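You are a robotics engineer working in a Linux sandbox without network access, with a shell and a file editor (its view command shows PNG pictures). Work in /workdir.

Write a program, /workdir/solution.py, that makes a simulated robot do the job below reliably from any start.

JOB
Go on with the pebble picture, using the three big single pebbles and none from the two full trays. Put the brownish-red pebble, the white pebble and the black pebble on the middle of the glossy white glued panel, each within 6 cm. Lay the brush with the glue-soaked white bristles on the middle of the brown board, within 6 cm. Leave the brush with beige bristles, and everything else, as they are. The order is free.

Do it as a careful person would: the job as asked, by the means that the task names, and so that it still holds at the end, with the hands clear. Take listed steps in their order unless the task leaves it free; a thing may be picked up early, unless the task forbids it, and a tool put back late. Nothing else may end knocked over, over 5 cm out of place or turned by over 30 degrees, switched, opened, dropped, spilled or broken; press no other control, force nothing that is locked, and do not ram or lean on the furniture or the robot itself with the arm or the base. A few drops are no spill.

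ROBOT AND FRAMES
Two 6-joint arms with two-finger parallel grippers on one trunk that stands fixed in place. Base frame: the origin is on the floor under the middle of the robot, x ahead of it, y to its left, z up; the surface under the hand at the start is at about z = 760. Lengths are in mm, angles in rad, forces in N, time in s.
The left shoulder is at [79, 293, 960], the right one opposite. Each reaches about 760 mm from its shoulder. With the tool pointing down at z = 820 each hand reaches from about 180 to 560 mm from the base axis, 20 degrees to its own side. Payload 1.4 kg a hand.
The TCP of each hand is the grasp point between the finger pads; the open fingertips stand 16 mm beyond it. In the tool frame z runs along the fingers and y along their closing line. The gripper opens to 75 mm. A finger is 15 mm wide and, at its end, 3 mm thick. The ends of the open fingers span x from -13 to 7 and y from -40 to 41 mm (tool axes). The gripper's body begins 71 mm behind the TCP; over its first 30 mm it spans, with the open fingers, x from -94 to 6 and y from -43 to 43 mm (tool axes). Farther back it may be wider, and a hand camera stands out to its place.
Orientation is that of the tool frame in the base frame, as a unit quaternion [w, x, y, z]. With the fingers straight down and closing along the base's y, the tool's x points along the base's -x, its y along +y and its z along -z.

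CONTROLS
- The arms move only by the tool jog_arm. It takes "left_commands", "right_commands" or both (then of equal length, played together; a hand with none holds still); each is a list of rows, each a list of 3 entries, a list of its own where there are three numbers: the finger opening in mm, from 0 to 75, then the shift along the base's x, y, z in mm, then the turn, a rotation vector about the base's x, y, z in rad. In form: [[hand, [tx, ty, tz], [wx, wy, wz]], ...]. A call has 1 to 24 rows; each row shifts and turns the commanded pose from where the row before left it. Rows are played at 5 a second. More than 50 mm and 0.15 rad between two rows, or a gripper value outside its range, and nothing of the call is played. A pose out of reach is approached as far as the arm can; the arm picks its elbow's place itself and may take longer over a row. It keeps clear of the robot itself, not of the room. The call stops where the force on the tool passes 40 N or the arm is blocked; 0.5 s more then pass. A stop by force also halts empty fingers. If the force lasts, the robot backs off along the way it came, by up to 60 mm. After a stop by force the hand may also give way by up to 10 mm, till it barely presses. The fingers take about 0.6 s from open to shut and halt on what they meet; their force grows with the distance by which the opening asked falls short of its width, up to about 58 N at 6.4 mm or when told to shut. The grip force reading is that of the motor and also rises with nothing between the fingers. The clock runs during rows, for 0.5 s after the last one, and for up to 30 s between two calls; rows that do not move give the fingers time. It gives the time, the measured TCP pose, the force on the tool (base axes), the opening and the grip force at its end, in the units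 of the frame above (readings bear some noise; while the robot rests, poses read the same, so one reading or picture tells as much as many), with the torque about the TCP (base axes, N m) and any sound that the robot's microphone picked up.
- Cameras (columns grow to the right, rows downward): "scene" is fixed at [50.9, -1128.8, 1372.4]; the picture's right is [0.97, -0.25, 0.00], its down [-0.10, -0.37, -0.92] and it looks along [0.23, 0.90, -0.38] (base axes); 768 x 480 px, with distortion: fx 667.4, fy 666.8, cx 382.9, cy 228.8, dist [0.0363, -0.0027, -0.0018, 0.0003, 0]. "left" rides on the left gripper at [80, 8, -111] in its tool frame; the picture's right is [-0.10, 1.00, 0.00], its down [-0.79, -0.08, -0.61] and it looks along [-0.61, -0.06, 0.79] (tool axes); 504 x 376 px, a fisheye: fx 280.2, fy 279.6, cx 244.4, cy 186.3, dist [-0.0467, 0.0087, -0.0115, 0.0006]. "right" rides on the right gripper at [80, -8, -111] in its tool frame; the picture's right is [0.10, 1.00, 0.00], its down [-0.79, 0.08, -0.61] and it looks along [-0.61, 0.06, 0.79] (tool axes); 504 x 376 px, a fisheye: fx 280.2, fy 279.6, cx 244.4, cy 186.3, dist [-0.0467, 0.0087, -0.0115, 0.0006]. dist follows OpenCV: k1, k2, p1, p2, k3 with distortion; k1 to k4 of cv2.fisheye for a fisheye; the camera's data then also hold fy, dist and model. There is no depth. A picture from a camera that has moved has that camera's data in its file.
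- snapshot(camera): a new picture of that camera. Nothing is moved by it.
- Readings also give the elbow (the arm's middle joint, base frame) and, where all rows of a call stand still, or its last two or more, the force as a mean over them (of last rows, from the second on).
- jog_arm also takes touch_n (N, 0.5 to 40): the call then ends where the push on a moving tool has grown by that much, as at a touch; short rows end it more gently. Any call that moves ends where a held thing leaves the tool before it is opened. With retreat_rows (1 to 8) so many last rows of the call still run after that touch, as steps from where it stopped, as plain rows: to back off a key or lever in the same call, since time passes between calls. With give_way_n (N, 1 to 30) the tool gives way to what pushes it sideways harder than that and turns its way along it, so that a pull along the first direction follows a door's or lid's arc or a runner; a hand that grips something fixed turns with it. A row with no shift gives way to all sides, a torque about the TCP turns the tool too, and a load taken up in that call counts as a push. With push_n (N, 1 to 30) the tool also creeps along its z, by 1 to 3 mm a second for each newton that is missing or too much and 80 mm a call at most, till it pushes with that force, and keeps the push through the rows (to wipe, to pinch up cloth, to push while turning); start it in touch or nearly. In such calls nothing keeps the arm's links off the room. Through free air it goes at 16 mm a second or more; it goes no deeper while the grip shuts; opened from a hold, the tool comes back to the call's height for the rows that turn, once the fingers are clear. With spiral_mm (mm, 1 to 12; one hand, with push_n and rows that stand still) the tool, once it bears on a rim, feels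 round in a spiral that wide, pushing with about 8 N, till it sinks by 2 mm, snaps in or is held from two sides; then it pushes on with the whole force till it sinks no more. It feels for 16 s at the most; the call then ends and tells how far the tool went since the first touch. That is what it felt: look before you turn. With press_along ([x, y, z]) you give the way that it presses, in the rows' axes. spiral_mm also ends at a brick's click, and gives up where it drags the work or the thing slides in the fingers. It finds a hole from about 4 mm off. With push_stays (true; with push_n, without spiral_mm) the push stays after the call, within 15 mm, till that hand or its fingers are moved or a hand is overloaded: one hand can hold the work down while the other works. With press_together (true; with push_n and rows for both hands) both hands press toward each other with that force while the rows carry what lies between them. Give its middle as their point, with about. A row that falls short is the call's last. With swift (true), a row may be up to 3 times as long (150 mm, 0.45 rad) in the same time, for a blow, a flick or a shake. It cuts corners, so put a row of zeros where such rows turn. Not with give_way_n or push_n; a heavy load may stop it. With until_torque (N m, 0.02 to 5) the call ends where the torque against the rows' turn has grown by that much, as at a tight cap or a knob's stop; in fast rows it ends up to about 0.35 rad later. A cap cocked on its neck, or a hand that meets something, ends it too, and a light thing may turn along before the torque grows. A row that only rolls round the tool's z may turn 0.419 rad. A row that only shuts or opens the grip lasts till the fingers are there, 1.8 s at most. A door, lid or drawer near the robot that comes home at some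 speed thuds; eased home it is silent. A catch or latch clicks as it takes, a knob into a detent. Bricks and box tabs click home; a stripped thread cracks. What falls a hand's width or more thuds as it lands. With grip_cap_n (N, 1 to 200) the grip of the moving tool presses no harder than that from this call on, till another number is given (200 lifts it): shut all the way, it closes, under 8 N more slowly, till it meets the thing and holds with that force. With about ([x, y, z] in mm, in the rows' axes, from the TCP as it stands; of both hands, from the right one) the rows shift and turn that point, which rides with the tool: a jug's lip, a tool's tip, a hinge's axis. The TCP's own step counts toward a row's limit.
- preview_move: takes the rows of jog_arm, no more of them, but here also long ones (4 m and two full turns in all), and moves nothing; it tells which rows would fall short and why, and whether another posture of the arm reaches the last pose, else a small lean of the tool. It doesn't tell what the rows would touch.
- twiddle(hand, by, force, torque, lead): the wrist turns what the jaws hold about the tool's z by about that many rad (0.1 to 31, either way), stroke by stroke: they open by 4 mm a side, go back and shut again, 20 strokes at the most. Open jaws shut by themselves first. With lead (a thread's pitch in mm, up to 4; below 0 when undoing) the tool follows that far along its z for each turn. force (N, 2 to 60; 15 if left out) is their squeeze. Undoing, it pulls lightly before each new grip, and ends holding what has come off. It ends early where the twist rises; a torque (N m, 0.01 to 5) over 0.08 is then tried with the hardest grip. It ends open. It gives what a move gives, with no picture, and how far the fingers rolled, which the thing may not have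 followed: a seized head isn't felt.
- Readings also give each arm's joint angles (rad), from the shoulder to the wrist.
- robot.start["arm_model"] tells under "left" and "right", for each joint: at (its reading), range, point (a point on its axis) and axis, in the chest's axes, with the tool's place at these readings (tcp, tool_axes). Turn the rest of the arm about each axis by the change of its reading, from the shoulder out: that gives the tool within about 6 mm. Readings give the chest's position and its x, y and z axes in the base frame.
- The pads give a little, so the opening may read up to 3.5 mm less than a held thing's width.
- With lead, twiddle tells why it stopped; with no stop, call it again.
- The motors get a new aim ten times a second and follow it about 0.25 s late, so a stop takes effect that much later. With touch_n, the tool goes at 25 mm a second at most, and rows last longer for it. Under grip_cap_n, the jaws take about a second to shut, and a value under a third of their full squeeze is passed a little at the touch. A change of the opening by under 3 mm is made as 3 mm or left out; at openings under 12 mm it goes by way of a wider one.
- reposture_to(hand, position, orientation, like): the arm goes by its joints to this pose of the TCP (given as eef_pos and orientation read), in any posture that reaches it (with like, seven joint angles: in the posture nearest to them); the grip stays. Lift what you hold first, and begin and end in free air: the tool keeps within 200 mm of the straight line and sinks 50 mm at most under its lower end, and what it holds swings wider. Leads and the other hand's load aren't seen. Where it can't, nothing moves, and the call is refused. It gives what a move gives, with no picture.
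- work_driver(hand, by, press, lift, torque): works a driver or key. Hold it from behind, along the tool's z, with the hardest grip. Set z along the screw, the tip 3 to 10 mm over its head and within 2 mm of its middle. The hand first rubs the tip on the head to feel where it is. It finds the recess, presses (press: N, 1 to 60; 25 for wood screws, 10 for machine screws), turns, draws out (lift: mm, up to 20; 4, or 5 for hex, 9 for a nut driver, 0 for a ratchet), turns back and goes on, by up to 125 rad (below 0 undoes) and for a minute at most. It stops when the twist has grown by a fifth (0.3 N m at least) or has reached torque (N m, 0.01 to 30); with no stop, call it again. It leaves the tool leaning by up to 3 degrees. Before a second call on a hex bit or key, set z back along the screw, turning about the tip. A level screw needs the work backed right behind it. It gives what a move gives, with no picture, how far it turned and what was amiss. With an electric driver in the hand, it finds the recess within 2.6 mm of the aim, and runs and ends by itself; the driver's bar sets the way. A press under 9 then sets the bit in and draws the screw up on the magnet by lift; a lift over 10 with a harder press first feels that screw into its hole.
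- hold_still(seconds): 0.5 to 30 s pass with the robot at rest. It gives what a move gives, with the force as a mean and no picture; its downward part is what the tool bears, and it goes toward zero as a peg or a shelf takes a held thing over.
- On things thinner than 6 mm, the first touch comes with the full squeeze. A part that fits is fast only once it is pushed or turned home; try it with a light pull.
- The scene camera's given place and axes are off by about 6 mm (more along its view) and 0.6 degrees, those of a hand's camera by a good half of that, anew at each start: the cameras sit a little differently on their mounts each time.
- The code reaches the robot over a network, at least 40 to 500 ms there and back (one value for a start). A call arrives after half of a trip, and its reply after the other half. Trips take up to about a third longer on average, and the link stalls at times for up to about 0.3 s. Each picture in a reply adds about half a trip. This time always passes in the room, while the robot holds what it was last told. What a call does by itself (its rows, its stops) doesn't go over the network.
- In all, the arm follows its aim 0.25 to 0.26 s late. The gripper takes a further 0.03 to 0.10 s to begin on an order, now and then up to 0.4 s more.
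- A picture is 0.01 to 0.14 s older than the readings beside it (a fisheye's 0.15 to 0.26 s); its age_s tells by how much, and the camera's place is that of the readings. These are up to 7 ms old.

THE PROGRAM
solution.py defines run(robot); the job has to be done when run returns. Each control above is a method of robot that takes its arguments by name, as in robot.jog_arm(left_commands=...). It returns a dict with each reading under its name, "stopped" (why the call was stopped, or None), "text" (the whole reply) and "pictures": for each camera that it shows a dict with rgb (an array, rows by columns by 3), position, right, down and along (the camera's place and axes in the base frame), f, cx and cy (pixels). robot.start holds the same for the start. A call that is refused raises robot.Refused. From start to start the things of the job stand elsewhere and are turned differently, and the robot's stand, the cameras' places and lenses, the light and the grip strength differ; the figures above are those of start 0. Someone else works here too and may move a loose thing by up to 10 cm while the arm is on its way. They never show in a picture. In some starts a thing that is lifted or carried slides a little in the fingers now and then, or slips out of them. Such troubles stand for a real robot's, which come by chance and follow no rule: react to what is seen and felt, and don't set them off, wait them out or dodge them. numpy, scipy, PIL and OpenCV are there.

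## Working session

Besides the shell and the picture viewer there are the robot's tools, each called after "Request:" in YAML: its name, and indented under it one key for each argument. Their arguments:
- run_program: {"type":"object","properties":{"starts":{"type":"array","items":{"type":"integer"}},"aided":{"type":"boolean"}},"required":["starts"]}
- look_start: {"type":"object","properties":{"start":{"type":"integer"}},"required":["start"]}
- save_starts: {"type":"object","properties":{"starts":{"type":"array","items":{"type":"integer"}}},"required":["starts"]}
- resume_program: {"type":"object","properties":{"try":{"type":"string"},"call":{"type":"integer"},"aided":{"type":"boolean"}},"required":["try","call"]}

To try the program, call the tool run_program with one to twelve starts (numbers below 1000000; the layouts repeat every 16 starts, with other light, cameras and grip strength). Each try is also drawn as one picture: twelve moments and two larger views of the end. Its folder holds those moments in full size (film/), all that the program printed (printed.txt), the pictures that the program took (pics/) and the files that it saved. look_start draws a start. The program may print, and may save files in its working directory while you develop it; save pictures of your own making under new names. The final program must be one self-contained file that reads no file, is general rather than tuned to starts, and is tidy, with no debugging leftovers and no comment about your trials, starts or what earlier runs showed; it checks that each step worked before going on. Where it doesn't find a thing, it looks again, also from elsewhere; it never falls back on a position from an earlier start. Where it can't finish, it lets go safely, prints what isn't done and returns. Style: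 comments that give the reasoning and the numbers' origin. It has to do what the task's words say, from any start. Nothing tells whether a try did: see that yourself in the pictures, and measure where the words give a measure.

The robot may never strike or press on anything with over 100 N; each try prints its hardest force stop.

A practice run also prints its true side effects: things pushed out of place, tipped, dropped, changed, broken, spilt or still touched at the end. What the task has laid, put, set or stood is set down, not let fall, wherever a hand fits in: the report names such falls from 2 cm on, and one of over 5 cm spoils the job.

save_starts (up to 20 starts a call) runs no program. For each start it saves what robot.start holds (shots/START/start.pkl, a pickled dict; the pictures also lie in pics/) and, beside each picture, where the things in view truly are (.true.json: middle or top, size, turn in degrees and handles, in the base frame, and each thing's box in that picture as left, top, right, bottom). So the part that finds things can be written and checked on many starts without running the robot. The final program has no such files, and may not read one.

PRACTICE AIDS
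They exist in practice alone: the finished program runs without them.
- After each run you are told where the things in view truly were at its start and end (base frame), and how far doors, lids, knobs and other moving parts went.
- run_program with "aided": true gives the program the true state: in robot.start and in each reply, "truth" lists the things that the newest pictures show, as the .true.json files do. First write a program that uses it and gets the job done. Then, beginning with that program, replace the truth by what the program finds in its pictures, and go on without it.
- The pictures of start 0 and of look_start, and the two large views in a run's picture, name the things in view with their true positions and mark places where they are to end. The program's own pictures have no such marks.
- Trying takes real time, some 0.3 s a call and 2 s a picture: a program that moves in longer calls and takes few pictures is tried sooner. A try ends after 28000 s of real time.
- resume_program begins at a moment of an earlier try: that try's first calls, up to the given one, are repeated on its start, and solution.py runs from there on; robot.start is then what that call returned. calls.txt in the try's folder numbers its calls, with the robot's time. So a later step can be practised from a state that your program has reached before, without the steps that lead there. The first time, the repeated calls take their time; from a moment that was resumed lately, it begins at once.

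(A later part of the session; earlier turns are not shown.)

Request:
run_program:
  starts: [9,18,20,21,24,25,26,27,28,31,33,6]

```text
start 9: the program ran to its end; ended at 66 s after 31 calls; force stops 0; side effects: none; picture: runs/005_start9/film.png
truly, at the start (base frame, mm): large veined round pebble middle [370.0, -12.0, 768.0], turned 108.0 degrees; glued panel top [578.0, -97.0, 768.0], turned 99.0 degrees; large chipped pebble middle [291.0, 118.0, 767.0], turned -54.0 degrees; large veined round pebble middle [254.0, -46.0, 766.0], turned 157.0 degrees; glue brush middle [308.0, 199.0, 764.0], turned -155.0 degrees; brown board top [597.0, 131.0, 768.0], turned 11.0 degrees; small long pebble middle [400.0, -278.0, 766.0], turned -166.0 degrees; veined round pebble middle [391.0, -290.0, 767.0], turned 66.0 degrees; small veined angular pebble middle [415.0, -280.0, 767.0], turned 22.0 degrees; chipped pebble middle [406.0, -290.0, 768.0], turned 111.0 degrees; large angular pebble middle [429.0, -291.0, 771.0], turned -136.0 degrees; round pebble middle [400.0, -306.0, 769.0], turned -29.0 degrees; long pebble middle [452.0, -280.0, 767.0], turned 14.0 degrees; veined angular pebble middle [419.0, -314.0, 767.0], turned 40.0 degrees; speckled round pebble middle [400.0, -323.0, 767.0], turned -142.0 degrees; long pebble middle [468.0, -279.0, 766.0], turned -156.0 degrees
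truly, at the end (base frame, mm): large veined round pebble middle [370.0, -12.0, 768.0], turned 108.0 degrees; glued panel top [578.0, -97.0, 768.0], turned 99.0 degrees; large chipped pebble middle [291.0, 118.0, 767.0], turned -54.0 degrees; large veined round pebble middle [254.0, -46.0, 766.0], turned 157.0 degrees; glue brush middle [308.0, 199.0, 764.0], turned -155.0 degrees; brown board top [597.0, 131.0, 768.0], turned 11.0 degrees; round pebble middle [395.0, -374.0, 770.0], turned 125.0 degrees; speckled round pebble middle [397.0, -396.0, 768.0], turned -159.0 degrees; large long pebble middle [392.0, -431.0, 768.0], turned 97.0 degrees; large angular pebble middle [407.0, -417.0, 770.0], turned 99.0 degrees; small chipped pebble middle [390.0, -345.0, 766.0], turned -116.0 degrees; speckled round pebble middle [400.0, -355.0, 767.0], turned 147.0 degrees; large long pebble middle [395.0, -458.0, 768.0], turned -49.0 degrees; long pebble middle [413.0, -383.0, 767.0], turned -131.0 degrees; small veined round pebble middle [399.0, -337.0, 767.0], turned -80.0 degrees; round pebble middle [418.0, -397.0, 768.0], turned -108.0 degrees

start 18: the program ran to its end; ended at 58 s after 31 calls; force stops 0; side effects: none; picture: runs/005_start18/film.png
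truly, at the start (base frame, mm): large veined round pebble middle [250.0, -9.0, 768.0], turned -140.0 degrees; glued panel top [482.0, -98.0, 768.0], turned 135.0 degrees; large chipped pebble middle [305.0, 12.0, 767.0], turned -134.0 degrees; large veined round pebble middle [182.0, -146.0, 766.0], turned 53.0 degrees; glue brush middle [241.0, 160.0, 764.0], turned -110.0 degrees; brown board top [559.0, 167.0, 768.0], turned -101.0 degrees; glued panel middle [484.0, -100.0, 764.0], turned 135.0 degrees; painted board middle [554.0, 168.0, 764.0], turned -101.0 degrees; veined round pebble middle [391.0, -340.0, 767.0], turned 66.0 degrees; chipped pebble middle [406.0, -340.0, 768.0], turned 111.0 degrees; round pebble middle [400.0, -356.0, 769.0], turned -29.0 degrees; large angular pebble middle [429.0, -341.0, 771.0], turned -136.0 degrees; veined angular pebble middle [418.0, -364.0, 767.0], turned 40.0 degrees; speckled round pebble middle [399.0, -373.0, 767.0], turned -142.0 degrees; paint brush middle [385.0, 449.0, 764.0], turned 88.0 degrees; angular pebble middle [447.0, -350.0, 768.0], turned 112.0 degrees
truly, at the end (base frame, mm): large veined round pebble middle [250.0, -9.0, 768.0], turned -140.0 degrees; glued panel top [482.0, -98.0, 768.0], turned 135.0 degrees; large chipped pebble middle [305.0, 12.0, 767.0], turned -134.0 degrees; large veined round pebble middle [182.0, -146.0, 766.0], turned 53.0 degrees; glue brush middle [241.0, 160.0, 764.0], turned -110.0 degrees; brown board top [559.0, 167.0, 768.0], turned -101.0 degrees; round pebble middle [395.0, -424.0, 770.0], turned 125.0 degrees; speckled round pebble middle [400.0, -405.0, 767.0], turned 147.0 degrees; small veined round pebble middle [399.0, -387.0, 767.0], turned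 -80.0 degrees; speckled round pebble middle [399.0, -373.0, 767.0], turned -142.0 degrees; round pebble middle [400.0, -356.0, 769.0], turned -29.0 degrees; speckled round pebble middle [397.0, -446.0, 768.0], turned -159.0 degrees; veined round pebble middle [391.0, -340.0, 767.0], turned 66.0 degrees; speckled round pebble middle [415.0, -394.0, 770.0], turned -163.0 degrees; paint brush middle [385.0, 449.0, 764.0], turned 88.0 degrees; round pebble middle [415.0, -415.0, 768.0], turned -149.0 degrees

start 20: the program ran to its end; ended at 58 s after 31 calls; force stops 0; side effects: none; picture: runs/005_start20/film.png
truly, at the start (base frame, mm): large veined round pebble middle [281.0, -29.0, 768.0], turned 102.0 degrees; glued panel top [602.0, -125.0, 768.0], turned -95.0 degrees; large chipped pebble middle [372.0, -37.0, 767.0], turned 102.0 degrees; large veined round pebble middle [252.0, -158.0, 766.0], turned -155.0 degrees; glue brush middle [409.0, 162.0, 764.0], turned 57.0 degrees; brown board top [627.0, 127.0, 768.0], turned 114.0 degrees; painted board middle [632.0, 129.0, 764.0], turned 114.0 degrees; paint brush middle [435.0, 399.0, 764.0], turned 88.0 degrees; chipped pebble middle [456.0, -390.0, 768.0], turned 111.0 degrees; glued panel middle [602.0, -122.0, 764.0], turned -95.0 degrees; paper sheet middle [600.0, -100.0, 760.0], its own corners [[452.0, 5.0, 760.0], [451.0, -205.0, 761.0], [748.0, -205.0, 761.0], [749.0, 5.0, 760.0]], 100% lying open; round pebble middle [450.0, -406.0, 769.0], turned -29.0 degrees; large angular pebble middle [479.0, -391.0, 771.0], turned -136.0 degrees; veined angular pebble middle [468.0, -414.0, 767.0], turned 40.0 degrees; speckled round pebble middle [449.0, -423.0, 767.0],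 turned -142.0 degrees; bare panel middle [565.0, 350.0, 764.0], turned -88.0 degrees
truly, at the end (base frame, mm): large veined round pebble middle [281.0, -29.0, 768.0], turned 102.0 degrees; glued panel top [602.0, -125.0, 768.0], turned -95.0 degrees; large chipped pebble middle [372.0, -37.0, 767.0], turned 102.0 degrees; large veined round pebble middle [252.0, -158.0, 766.0], turned -155.0 degrees; glue brush middle [409.0, 162.0, 764.0], turned 57.0 degrees; brown board top [627.0, 127.0, 768.0], turned 114.0 degrees; paint brush middle [435.0, 399.0, 764.0], turned 88.0 degrees; round pebble middle [450.0, -406.0, 769.0], turned -29.0 degrees; speckled round pebble middle [449.0, -423.0, 767.0], turned -142.0 degrees; chipped pebble middle [456.0, -390.0, 768.0], turned 111.0 degrees; speckled round pebble middle [450.0, -455.0, 767.0], turned 147.0 degrees; round pebble middle [445.0, -474.0, 770.0], turned 125.0 degrees; veined angular pebble middle [468.0, -414.0, 767.0], turned 40.0 degrees; speckled round pebble middle [465.0, -444.0, 770.0], turned -163.0 degrees; large angular pebble middle [479.0, -391.0, 771.0], turned -136.0 degrees; speckled round pebble middle [447.0, -496.0, 768.0], turned -159.0 degrees

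start 21: the program ran to its end; ended at 71 s after 31 calls; force stops 0; side effects: none; picture: runs/005_start21/film.png
truly, at the start (base frame, mm): large veined round pebble middle [356.0, 7.0, 768.0], turned 126.0 degrees; glued panel top [555.0, -51.0, 768.0], turned 162.0 degrees; large chipped pebble middle [256.0, 72.0, 767.0], turned -47.0 degrees; large veined round pebble middle [391.0, -227.0, 766.0], turned 177.0 degrees; glue brush middle [277.0, 209.0, 764.0], turned 5.0 degrees; brown board top [537.0, 237.0, 768.0], turned 168.0 degrees; painted board middle [538.0, 242.0, 764.0], turned 168.0 degrees; chipped pebble middle [456.0, -290.0, 768.0], turned 111.0 degrees; round pebble middle [450.0, -306.0, 769.0], turned -29.0 degrees; large angular pebble middle [479.0, -291.0, 771.0], turned -136.0 degrees; speckled round pebble middle [450.0, -323.0, 767.0], turned -142.0 degrees; veined angular pebble middle [469.0, -314.0, 767.0], turned 40.0 degrees; small veined round pebble middle [449.0, -337.0, 767.0], turned -80.0 degrees; bare panel middle [565.0, 450.0, 764.0], turned -88.0 degrees; speckled long pebble middle [462.0, -329.0, 766.0], turned 34.0 degrees; angular pebble middle [487.0, -315.0, 769.0], turned -60.0 degrees
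truly, at the end (base frame, mm): large veined round pebble middle [356.0, 7.0, 768.0], turned 126.0 degrees; glued panel top [555.0, -51.0, 768.0], turned 162.0 degrees; large chipped pebble middle [256.0, 72.0, 767.0], turned -47.0 degrees; large veined round pebble middle [391.0, -227.0, 766.0], turned 177.0 degrees; glue brush middle [277.0, 209.0, 764.0], turned 5.0 degrees; brown board top [537.0, 237.0, 768.0], turned 168.0 degrees; round pebble middle [445.0, -374.0, 770.0], turned 125.0 degrees; speckled round pebble middle [447.0, -396.0, 768.0], turned -159.0 degrees; large long pebble middle [442.0, -431.0, 768.0], turned 97.0 degrees; speckled round pebble middle [450.0, -355.0, 767.0], turned 147.0 degrees; large angular pebble middle [458.0, -417.0, 770.0], turned 99.0 degrees; large long pebble middle [445.0, -458.0, 768.0], turned -49.0 degrees; long pebble middle [463.0, -382.0, 767.0], turned -131.0 degrees; round pebble middle [456.0, -449.0, 767.0], turned -37.0 degrees; speckled round pebble middle [450.0, -323.0, 767.0], turned -142.0 degrees; round pebble middle [465.0, -365.0, 768.0], turned -149.0 degrees

start 24: the program ran to its end; ended at 57 s after 31 calls; force stops 0; side effects: none; picture: runs/005_start24/film.png
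truly, at the start (base frame, mm): large veined round pebble middle [236.0, -129.0, 768.0], turned 102.0 degrees; glued panel top [569.0, -93.0, 768.0], turned 172.0 degrees; large chipped pebble middle [254.0, 51.0, 767.0], turned 132.0 degrees; large veined round pebble middle [262.0, -289.0, 766.0], turned 149.0 degrees; glue brush middle [327.0, 173.0, 764.0], turned -90.0 degrees; brown board top [523.0, 161.0, 768.0], turned 96.0 degrees; painted board middle [528.0, 161.0, 764.0], turned 96.0 degrees; small long pebble middle [400.0, -328.0, 766.0], turned -166.0 degrees; veined round pebble middle [391.0, -340.0, 767.0], turned 66.0 degrees; small veined angular pebble middle [415.0, -330.0, 767.0], turned 22.0 degrees; chipped pebble middle [406.0, -340.0, 768.0], turned 111.0 degrees; round pebble middle [400.0, -356.0, 769.0], turned -29.0 degrees; large angular pebble middle [429.0, -341.0, 771.0], turned -136.0 degrees; small veined round pebble middle [389.0, -364.0, 766.0], turned -67.0 degrees; long pebble middle [452.0, -330.0, 767.0], turned 14.0 degrees; speckled round pebble middle [399.0, -373.0, 767.0], turned -142.0 degrees
truly, at the end (base frame, mm): large veined round pebble middle [236.0, -129.0, 768.0], turned 102.0 degrees; glued panel top [569.0, -93.0, 768.0], turned 172.0 degrees; large chipped pebble middle [254.0, 51.0, 767.0], turned 132.0 degrees; large veined round pebble middle [262.0, -289.0, 766.0], turned 149.0 degrees; glue brush middle [327.0, 173.0, 764.0], turned -90.0 degrees; brown board top [523.0, 161.0, 768.0], turned 96.0 degrees; small chipped pebble middle [390.0, -395.0, 766.0], turned -116.0 degrees; round pebble middle [395.0, -424.0, 770.0], turned 125.0 degrees; small veined round pebble middle [389.0, -364.0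, 766.0], turned -67.0 degrees; small veined round pebble middle [399.0, -387.0, 767.0], turned -80.0 degrees; speckled round pebble middle [400.0, -405.0, 767.0], turned 147.0 degrees; speckled round pebble middle [399.0, -373.0, 767.0], turned -142.0 degrees; round pebble middle [400.0, -356.0, 769.0], turned -29.0 degrees; veined round pebble middle [391.0, -340.0, 767.0], turned 66.0 degrees; speckled round pebble middle [397.0, -446.0, 768.0], turned -159.0 degrees; speckled round pebble middle [415.0, -394.0, 770.0], turned -163.0 degrees

start 25: the program ran to its end; ended at 56 s after 31 calls; force stops 0; side effects: none; picture: runs/005_start25/film.png
truly, at the start (base frame, mm): large veined round pebble middle [370.0, -12.0, 768.0], turned 108.0 degrees; glued panel top [578.0, -97.0, 768.0], turned 99.0 degrees; large chipped pebble middle [291.0, 118.0, 767.0], turned -54.0 degrees; large veined round pebble middle [254.0, -46.0, 766.0], turned 157.0 degrees; glue brush middle [307.0, 199.0, 764.0], turned -155.0 degrees; brown board top [597.0, 131.0, 768.0], turned 11.0 degrees; large long pebble middle [392.0, -431.0, 768.0], turned 97.0 degrees; small veined angular pebble middle [389.0, -411.0, 767.0], turned 70.0 degrees; large long pebble middle [395.0, -458.0, 768.0], turned -49.0 degrees; speckled round pebble middle [397.0, -396.0, 768.0], turned -159.0 degrees; large angular pebble middle [408.0, -417.0, 770.0], turned 99.0 degrees; round pebble middle [406.0, -449.0, 767.0], turned -37.0 degrees; round pebble middle [395.0, -374.0, 770.0], turned 125.0 degrees; large veined round pebble middle [423.0, -436.0, 769.0], turned 54.0 degrees; round pebble middle [418.0, -397.0, 768.0], turned -108.0 degrees; angular pebble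 middle [423.0, -457.0, 768.0], turned 97.0 degrees
truly, at the end (base frame, mm): large veined round pebble middle [370.0, -12.0, 768.0], turned 108.0 degrees; glued panel top [578.0, -97.0, 768.0], turned 99.0 degrees; large chipped pebble middle [291.0, 118.0, 767.0], turned -54.0 degrees; large veined round pebble middle [254.0, -46.0, 766.0], turned 157.0 degrees; glue brush middle [307.0, 199.0, 764.0], turned -155.0 degrees; brown board top [597.0, 131.0, 768.0], turned 11.0 degrees; small veined angular pebble middle [389.0, -411.0, 767.0], turned 70.0 degrees; round pebble middle [395.0, -374.0, 770.0], turned 125.0 degrees; speckled round pebble middle [397.0, -396.0, 768.0], turned -159.0 degrees; large long pebble middle [392.0, -431.0, 768.0], turned 97.0 degrees; large angular pebble middle [408.0, -417.0, 770.0], turned 99.0 degrees; small chipped pebble middle [390.0, -345.0, 766.0], turned -116.0 degrees; speckled round pebble middle [400.0, -355.0, 767.0], turned 147.0 degrees; large long pebble middle [395.0, -458.0, 768.0], turned -49.0 degrees; long pebble middle [413.0, -382.0, 767.0], turned -131.0 degrees; round pebble middle [406.0, -449.0, 767.0], turned -37.0 degrees

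start 26: the program ran to its end; ended at 61 s after 31 calls; force stops 0; side effects: none; picture: runs/005_start26/film.png
truly, at the start (base frame, mm): large veined round pebble middle [332.0, 17.0, 768.0], turned 5.0 degrees; glued panel top [611.0, -77.0, 768.0], turned 98.0 degrees; large chipped pebble middle [203.0, -15.0, 767.0], turned 130.0 degrees; large veined round pebble middle [356.0, -258.0, 766.0], turned 112.0 degrees; glue brush middle [284.0, 262.0, 764.0], turned -18.0 degrees; brown board top [619.0, 189.0, 768.0], turned 8.0 degrees; veined round pebble middle [391.0, -340.0, 767.0], turned 66.0 degrees; chipped pebble middle [406.0, -340.0, 768.0], turned 111.0 degrees; large angular pebble middle [429.0, -341.0, 771.0], turned -136.0 degrees; long pebble middle [452.0, -330.0, 767.0], turned 14.0 degrees; round pebble middle [400.0, -356.0, 769.0], turned -29.0 degrees; small veined round pebble middle [389.0, -364.0, 766.0], turned -67.0 degrees; angular pebble middle [447.0, -350.0, 768.0], turned 112.0 degrees; speckled chipped pebble middle [463.0, -343.0, 768.0], turned 171.0 degrees; veined angular pebble middle [418.0, -364.0, 767.0], turned 40.0 degrees; long pebble middle [480.0, -338.0, 767.0], turned 101.0 degrees
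truly, at the end (base frame, mm): large veined round pebble middle [332.0, 17.0, 768.0], turned 5.0 degrees; glued panel top [611.0, -77.0, 768.0], turned 98.0 degrees; large chipped pebble middle [203.0, -15.0, 767.0], turned 130.0 degrees; large veined round pebble middle [356.0, -258.0, 766.0], turned 112.0 degrees; glue brush middle [284.0, 262.0, 764.0], turned -18.0 degrees; brown board top [619.0, 189.0, 768.0], turned 8.0 degrees; small chipped pebble middle [390.0, -395.0, 766.0], turned -116.0 degrees; round pebble middle [395.0, -424.0, 770.0], turned 125.0 degrees; speckled round pebble middle [400.0, -405.0, 767.0], turned 147.0 degrees; small veined round pebble middle [399.0, -387.0, 767.0], turned -80.0 degrees; speckled round pebble middle [399.0, -373.0, 767.0], turned -142.0 degrees; speckled round pebble middle [397.0, -446.0, 768.0], turned -159.0 degrees; round pebble middle [400.0, -356.0, 769.0], turned -29.0 degrees; speckled round pebble middle [415.0, -394.0, 770.0], turned -163.0 degrees; paint brush middle [385.0, 449.0, 764.0], turned 88.0 degrees; round pebble middle [415.0, -415.0, 768.0], turned -149.0 degrees

start 27: the program ran to its end; ended at 58 s after 31 calls; force stops 0; side effects: none; picture: runs/005_start27/film.png
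truly, at the start (base frame, mm): large veined round pebble middle [314.0, -81.0, 768.0], turned -39.0 degrees; glued panel top [533.0, -57.0, 768.0], turned -96.0 degrees; large chipped pebble middle [257.0, 140.0, 767.0], turned -117.0 degrees; large veined round pebble middle [201.0, -250.0, 766.0], turned -164.0 degrees; glue brush middle [266.0, 241.0, 764.0], turned -33.0 degrees; brown board top [593.0, 180.0, 768.0], turned 177.0 degrees; glued panel middle [533.0, -54.0, 764.0], turned -96.0 degrees; paper sheet middle [550.0, -50.0, 760.0], its own corners [[402.0, 55.0, 760.0], [401.0, -155.0, 761.0], [698.0, -155.0, 761.0], [699.0, 55.0, 760.0]], 100% lying open; small long pebble middle [400.0, -328.0, 766.0], turned -166.0 degrees; veined round pebble middle [391.0, -340.0, 767.0], turned 66.0 degrees; small veined angular pebble middle [415.0, -330.0, 767.0], turned 22.0 degrees; chipped pebble middle [406.0, -340.0, 768.0], turned 111.0 degrees; round pebble middle [400.0, -356.0, 769.0], turned -29.0 degrees; large angular pebble middle [429.0, -341.0, 771.0], turned -136.0 degrees; long pebble middle [452.0, -330.0, 767.0], turned 14.0 degrees; long pebble middle [468.0, -329.0, 766.0], turned -156.0 degrees
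truly, at the end (base frame, mm): large veined round pebble middle [314.0, -81.0, 768.0], turned -39.0 degrees; glued panel top [533.0, -57.0, 768.0], turned -96.0 degrees; large chipped pebble middle [257.0, 140.0, 767.0], turned -117.0 degrees; large veined round pebble middle [201.0, -250.0, 766.0], turned -164.0 degrees; glue brush middle [266.0, 241.0, 764.0], turned -33.0 degrees; brown board top [593.0, 180.0, 768.0], turned 177.0 degrees; small chipped pebble middle [390.0, -395.0, 766.0], turned -116.0 degrees; round pebble middle [395.0, -424.0, 770.0], turned 125.0 degrees; small veined round pebble middle [399.0, -387.0, 767.0], turned -80.0 degrees; speckled round pebble middle [400.0, -405.0, 767.0], turned 147.0 degrees; speckled round pebble middle [399.0, -373.0, 767.0], turned -142.0 degrees; round pebble middle [400.0, -356.0, 769.0], turned -29.0 degrees; speckled round pebble middle [397.0, -446.0, 768.0], turned -159.0 degrees; veined round pebble middle [391.0, -340.0, 767.0], turned 66.0 degrees; speckled round pebble middle [415.0, -394.0, 770.0], turned -163.0 degrees; speckled long pebble middle [412.0, -379.0, 766.0], turned 34.0 degrees

start 28: the program ran to its end; ended at 63 s after 31 calls; force stops 0; side effects: none; picture: runs/005_start28/film.png
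truly, at the start (base frame, mm): large veined round pebble middle [295.0, -35.0, 768.0], turned 72.0 degrees; glued panel top [588.0, -95.0, 768.0], turned 85.0 degrees; large chipped pebble middle [355.0, 6.0, 767.0], turned -36.0 degrees; large veined round pebble middle [244.0, -197.0, 766.0], turned -168.0 degrees; glue brush middle [209.0, 229.0, 764.0], turned -83.0 degrees; brown board top [475.0, 168.0, 768.0], turned 7.0 degrees; painted board middle [476.0, 163.0, 764.0], turned 7.0 degrees; small long pebble middle [400.0, -328.0, 766.0], turned -166.0 degrees; veined round pebble middle [391.0, -340.0, 767.0], turned 66.0 degrees; small veined angular pebble middle [415.0, -330.0, 767.0], turned 22.0 degrees; chipped pebble middle [406.0, -340.0, 768.0], turned 111.0 degrees; paper sheet middle [550.0, -50.0, 760.0], its own corners [[401.0, 55.0, 760.0], [401.0, -155.0, 761.0], [698.0, -155.0, 761.0], [698.0, 55.0, 760.0]], 100% lying open; large angular pebble middle [429.0, -341.0, 771.0], turned -136.0 degrees; round pebble middle [400.0, -356.0, 769.0], turned -29.0 degrees; bare panel middle [515.0, 400.0, 764.0], turned -88.0 degrees; long pebble middle [452.0, -330.0, 767.0], turned 14.0 degrees
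truly, at the end (base frame, mm): large veined round pebble middle [295.0, -35.0, 768.0], turned 72.0 degrees; glued panel top [588.0, -95.0, 768.0], turned 85.0 degrees; large chipped pebble middle [355.0, 6.0, 767.0], turned -36.0 degrees; large veined round pebble middle [244.0, -197.0, 766.0], turned -168.0 degrees; glue brush middle [209.0, 229.0, 764.0], turned -83.0 degrees; brown board top [475.0, 168.0, 768.0], turned 7.0 degrees; small chipped pebble middle [390.0, -395.0, 766.0], turned -116.0 degrees; round pebble middle [395.0, -424.0, 770.0], turned 125.0 degrees; small veined round pebble middle [389.0, -364.0, 766.0], turned -67.0 degrees; speckled round pebble middle [400.0, -405.0, 767.0], turned 147.0 degrees; small veined round pebble middle [399.0, -387.0, 767.0], turned -80.0 degrees; speckled round pebble middle [399.0, -373.0, 767.0], turned -142.0 degrees; round pebble middle [400.0, -356.0, 769.0], turned -29.0 degrees; speckled round pebble middle [397.0, -446.0, 768.0], turned -159.0 degrees; veined round pebble middle [391.0, -340.0, 767.0], turned 66.0 degrees; speckled round pebble middle [415.0, -394.0, 770.0], turned -163.0 degrees

start 31: the program ran to its end; ended at 59 s after 31 calls; force stops 0; side effects: none; picture: runs/005_start31/film.png
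truly, at the start (base frame, mm): large veined round pebble middle [395.0, -220.0, 768.0], turned 115.0 degrees; glued panel top [548.0, -125.0, 768.0], turned -13.0 degrees; large chipped pebble middle [375.0, 25.0, 767.0], turned 126.0 degrees; large veined round pebble middle [414.0, -284.0, 766.0], turned 53.0 degrees; glue brush middle [334.0, 189.0, 764.0], turned 40.0 degrees; brown board top [543.0, 112.0, 768.0], turned 73.0 degrees; painted board middle [548.0, 110.0, 764.0], turned 73.0 degrees; chipped pebble middle [456.0, -390.0, 768.0], turned 111.0 degrees; glued panel middle [545.0, -124.0, 764.0], turned -13.0 degrees; round pebble middle [450.0, -406.0, 769.0], turned -29.0 degrees; large angular pebble middle [479.0, -391.0, 771.0], turned -136.0 degrees; speckled round pebble middle [449.0, -423.0, 767.0], turned -142.0 degrees; veined angular pebble middle [468.0, -414.0, 767.0], turned 40.0 degrees; small veined round pebble middle [449.0, -437.0, 767.0], turned -80.0 degrees; angular pebble middle [496.0, -400.0, 768.0], turned 112.0 degrees; angular pebble middle [487.0, -415.0, 769.0], turned -60.0 degrees
truly, at the end (base frame, mm): large veined round pebble middle [395.0, -220.0, 768.0], turned 115.0 degrees; glued panel top [548.0, -125.0, 768.0], turned -13.0 degrees; large chipped pebble middle [375.0, 25.0, 767.0], turned 126.0 degrees; large veined round pebble middle [414.0, -284.0, 766.0], turned 53.0 degrees; glue brush middle [334.0, 189.0, 764.0], turned 40.0 degrees; brown board top [543.0, 112.0, 768.0], turned 73.0 degrees; paint brush middle [435.0, 399.0, 764.0], turned 88.0 degrees; round pebble middle [450.0, -406.0, 769.0], turned -29.0 degrees; speckled round pebble middle [449.0, -423.0, 767.0], turned -142.0 degrees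; chipped pebble middle [456.0, -390.0, 768.0], turned 111.0 degrees; small veined round pebble middle [449.0, -437.0, 767.0], turned -80.0 degrees; speckled round pebble middle [450.0, -455.0, 767.0], turned 147.0 degrees; round pebble middle [445.0, -474.0, 770.0], turned 125.0 degrees; veined angular pebble middle [468.0, -414.0, 767.0], turned 40.0 degrees; speckled round pebble middle [465.0, -444.0, 770.0], turned -163.0 degrees; large angular pebble middle [479.0, -391.0, 771.0], turned -136.0 degrees

start 33: the program ran to its end; ended at 69 s after 31 calls; force stops 0; side effects: none; picture: runs/005_start33/film.png
truly, at the start (base frame, mm): large veined round pebble middle [360.0, -96.0, 768.0], turned -125.0 degrees; glued panel top [571.0, -136.0, 768.0], turned -28.0 degrees; large chipped pebble middle [341.0, 18.0, 767.0], turned 102.0 degrees; large veined round pebble middle [244.0, -175.0, 766.0], turned -154.0 degrees; glue brush middle [295.0, 247.0, 764.0], turned 87.0 degrees; brown board top [536.0, 138.0, 768.0], turned -103.0 degrees; paper sheet middle [550.0, -100.0, 760.0], its own corners [[402.0, 5.0, 760.0], [401.0, -205.0, 761.0], [698.0, -205.0, 761.0], [699.0, 5.0, 760.0]], 100% lying open; glued panel middle [568.0, -135.0, 764.0], turned -28.0 degrees; small veined angular pebble middle [415.0, -380.0, 767.0], turned 22.0 degrees; veined round pebble middle [391.0, -390.0, 767.0], turned 66.0 degrees; chipped pebble middle [406.0, -390.0, 768.0], turned 111.0 degrees; large angular pebble middle [429.0, -391.0, 771.0], turned -136.0 degrees; long pebble middle [452.0, -380.0, 767.0], turned 14.0 degrees; round pebble middle [400.0, -406.0, 769.0], turned -29.0 degrees; speckled chipped pebble middle [463.0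, -393.0, 768.0], turned 171.0 degrees; angular pebble middle [446.0, -400.0, 768.0], turned 112.0 degrees
truly, at the end (base frame, mm): large veined round pebble middle [360.0, -96.0, 768.0], turned -125.0 degrees; glued panel top [571.0, -136.0, 768.0], turned -28.0 degrees; large chipped pebble middle [341.0, 18.0, 767.0], turned 102.0 degrees; large veined round pebble middle [244.0, -175.0, 766.0], turned -154.0 degrees; glue brush middle [295.0, 247.0, 764.0], turned 87.0 degrees; brown board top [536.0, 138.0, 768.0], turned -103.0 degrees; veined round pebble middle [391.0, -390.0, 767.0], turned 66.0 degrees; small veined round pebble middle [389.0, -414.0, 766.0], turned -67.0 degrees; paint brush middle [385.0, 399.0, 764.0], turned 88.0 degrees; round pebble middle [400.0, -406.0, 769.0], turned -29.0 degrees; speckled round pebble middle [399.0, -423.0, 767.0], turned -142.0 degrees; chipped pebble middle [406.0, -390.0, 768.0], turned 111.0 degrees; small chipped pebble middle [390.0, -445.0, 766.0], turned -116.0 degrees; small veined round pebble middle [399.0, -437.0, 767.0], turned -80.0 degrees; small veined angular pebble middle [415.0, -380.0, 767.0], turned 22.0 degrees; speckled round pebble middle [400.0, -455.0, 767.0], turned 147.0 degrees

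start 6: the program ran to its end; ended at 57 s after 31 calls; force stops 0; side effects: none; picture: runs/005_start6/film.png
truly, at the start (base frame, mm): large veined round pebble middle [285.0, -106.0, 768.0], turned 109.0 degrees; glued panel top [600.0, -87.0, 768.0], turned 39.0 degrees; large chipped pebble middle [229.0, 115.0, 767.0], turned -175.0 degrees; large veined round pebble middle [263.0, -201.0, 766.0], turned -154.0 degrees; glue brush middle [278.0, 260.0, 764.0], turned 159.0 degrees; brown board top [606.0, 191.0, 768.0], turned -75.0 degrees; veined round pebble middle [391.0, -340.0, 767.0], turned 66.0 degrees; chipped pebble middle [406.0, -340.0, 768.0], turned 111.0 degrees; large angular pebble middle [429.0, -341.0, 771.0], turned -136.0 degrees; long pebble middle [452.0, -330.0, 767.0], turned 14.0 degrees; round pebble middle [400.0, -356.0, 769.0], turned -29.0 degrees; small veined round pebble middle [389.0, -364.0, 766.0], turned -67.0 degrees; angular pebble middle [447.0, -350.0, 768.0], turned 112.0 degrees; speckled chipped pebble middle [463.0, -343.0, 768.0], turned 171.0 degrees; veined angular pebble middle [418.0, -364.0, 767.0], turned 40.0 degrees; long pebble middle [480.0, -338.0, 767.0], turned 101.0 degrees
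truly, at the end (base frame, mm): large veined round pebble middle [285.0, -106.0, 768.0], turned 109.0 degrees; glued panel top [600.0, -87.0, 768.0], turned 39.0 degrees; large chipped pebble middle [229.0, 115.0, 767.0], turned -175.0 degrees; large veined round pebble middle [263.0, -201.0, 766.0], turned -154.0 degrees; glue brush middle [278.0, 260.0, 764.0], turned 159.0 degrees; brown board top [606.0, 191.0, 768.0], turned -75.0 degrees; small chipped pebble middle [390.0, -395.0, 766.0], turned -116.0 degrees; round pebble middle [395.0, -424.0, 770.0], turned 125.0 degrees; small veined round pebble middle [399.0, -387.0, 767.0], turned -80.0 degrees; speckled round pebble middle [400.0, -405.0, 767.0], turned 147.0 degrees; speckled round pebble middle [399.0, -373.0, 767.0], turned -142.0 degrees; round pebble middle [400.0, -356.0, 769.0], turned -29.0 degrees; speckled round pebble middle [397.0, -446.0, 768.0], turned -159.0 degrees; paint brush middle [385.0, 449.0, 764.0], turned 88.0 degrees; veined round pebble middle [391.0, -340.0, 767.0], turned 66.0 degrees; speckled round pebble middle [415.0, -394.0, 770.0], turned -163.0 degrees
```

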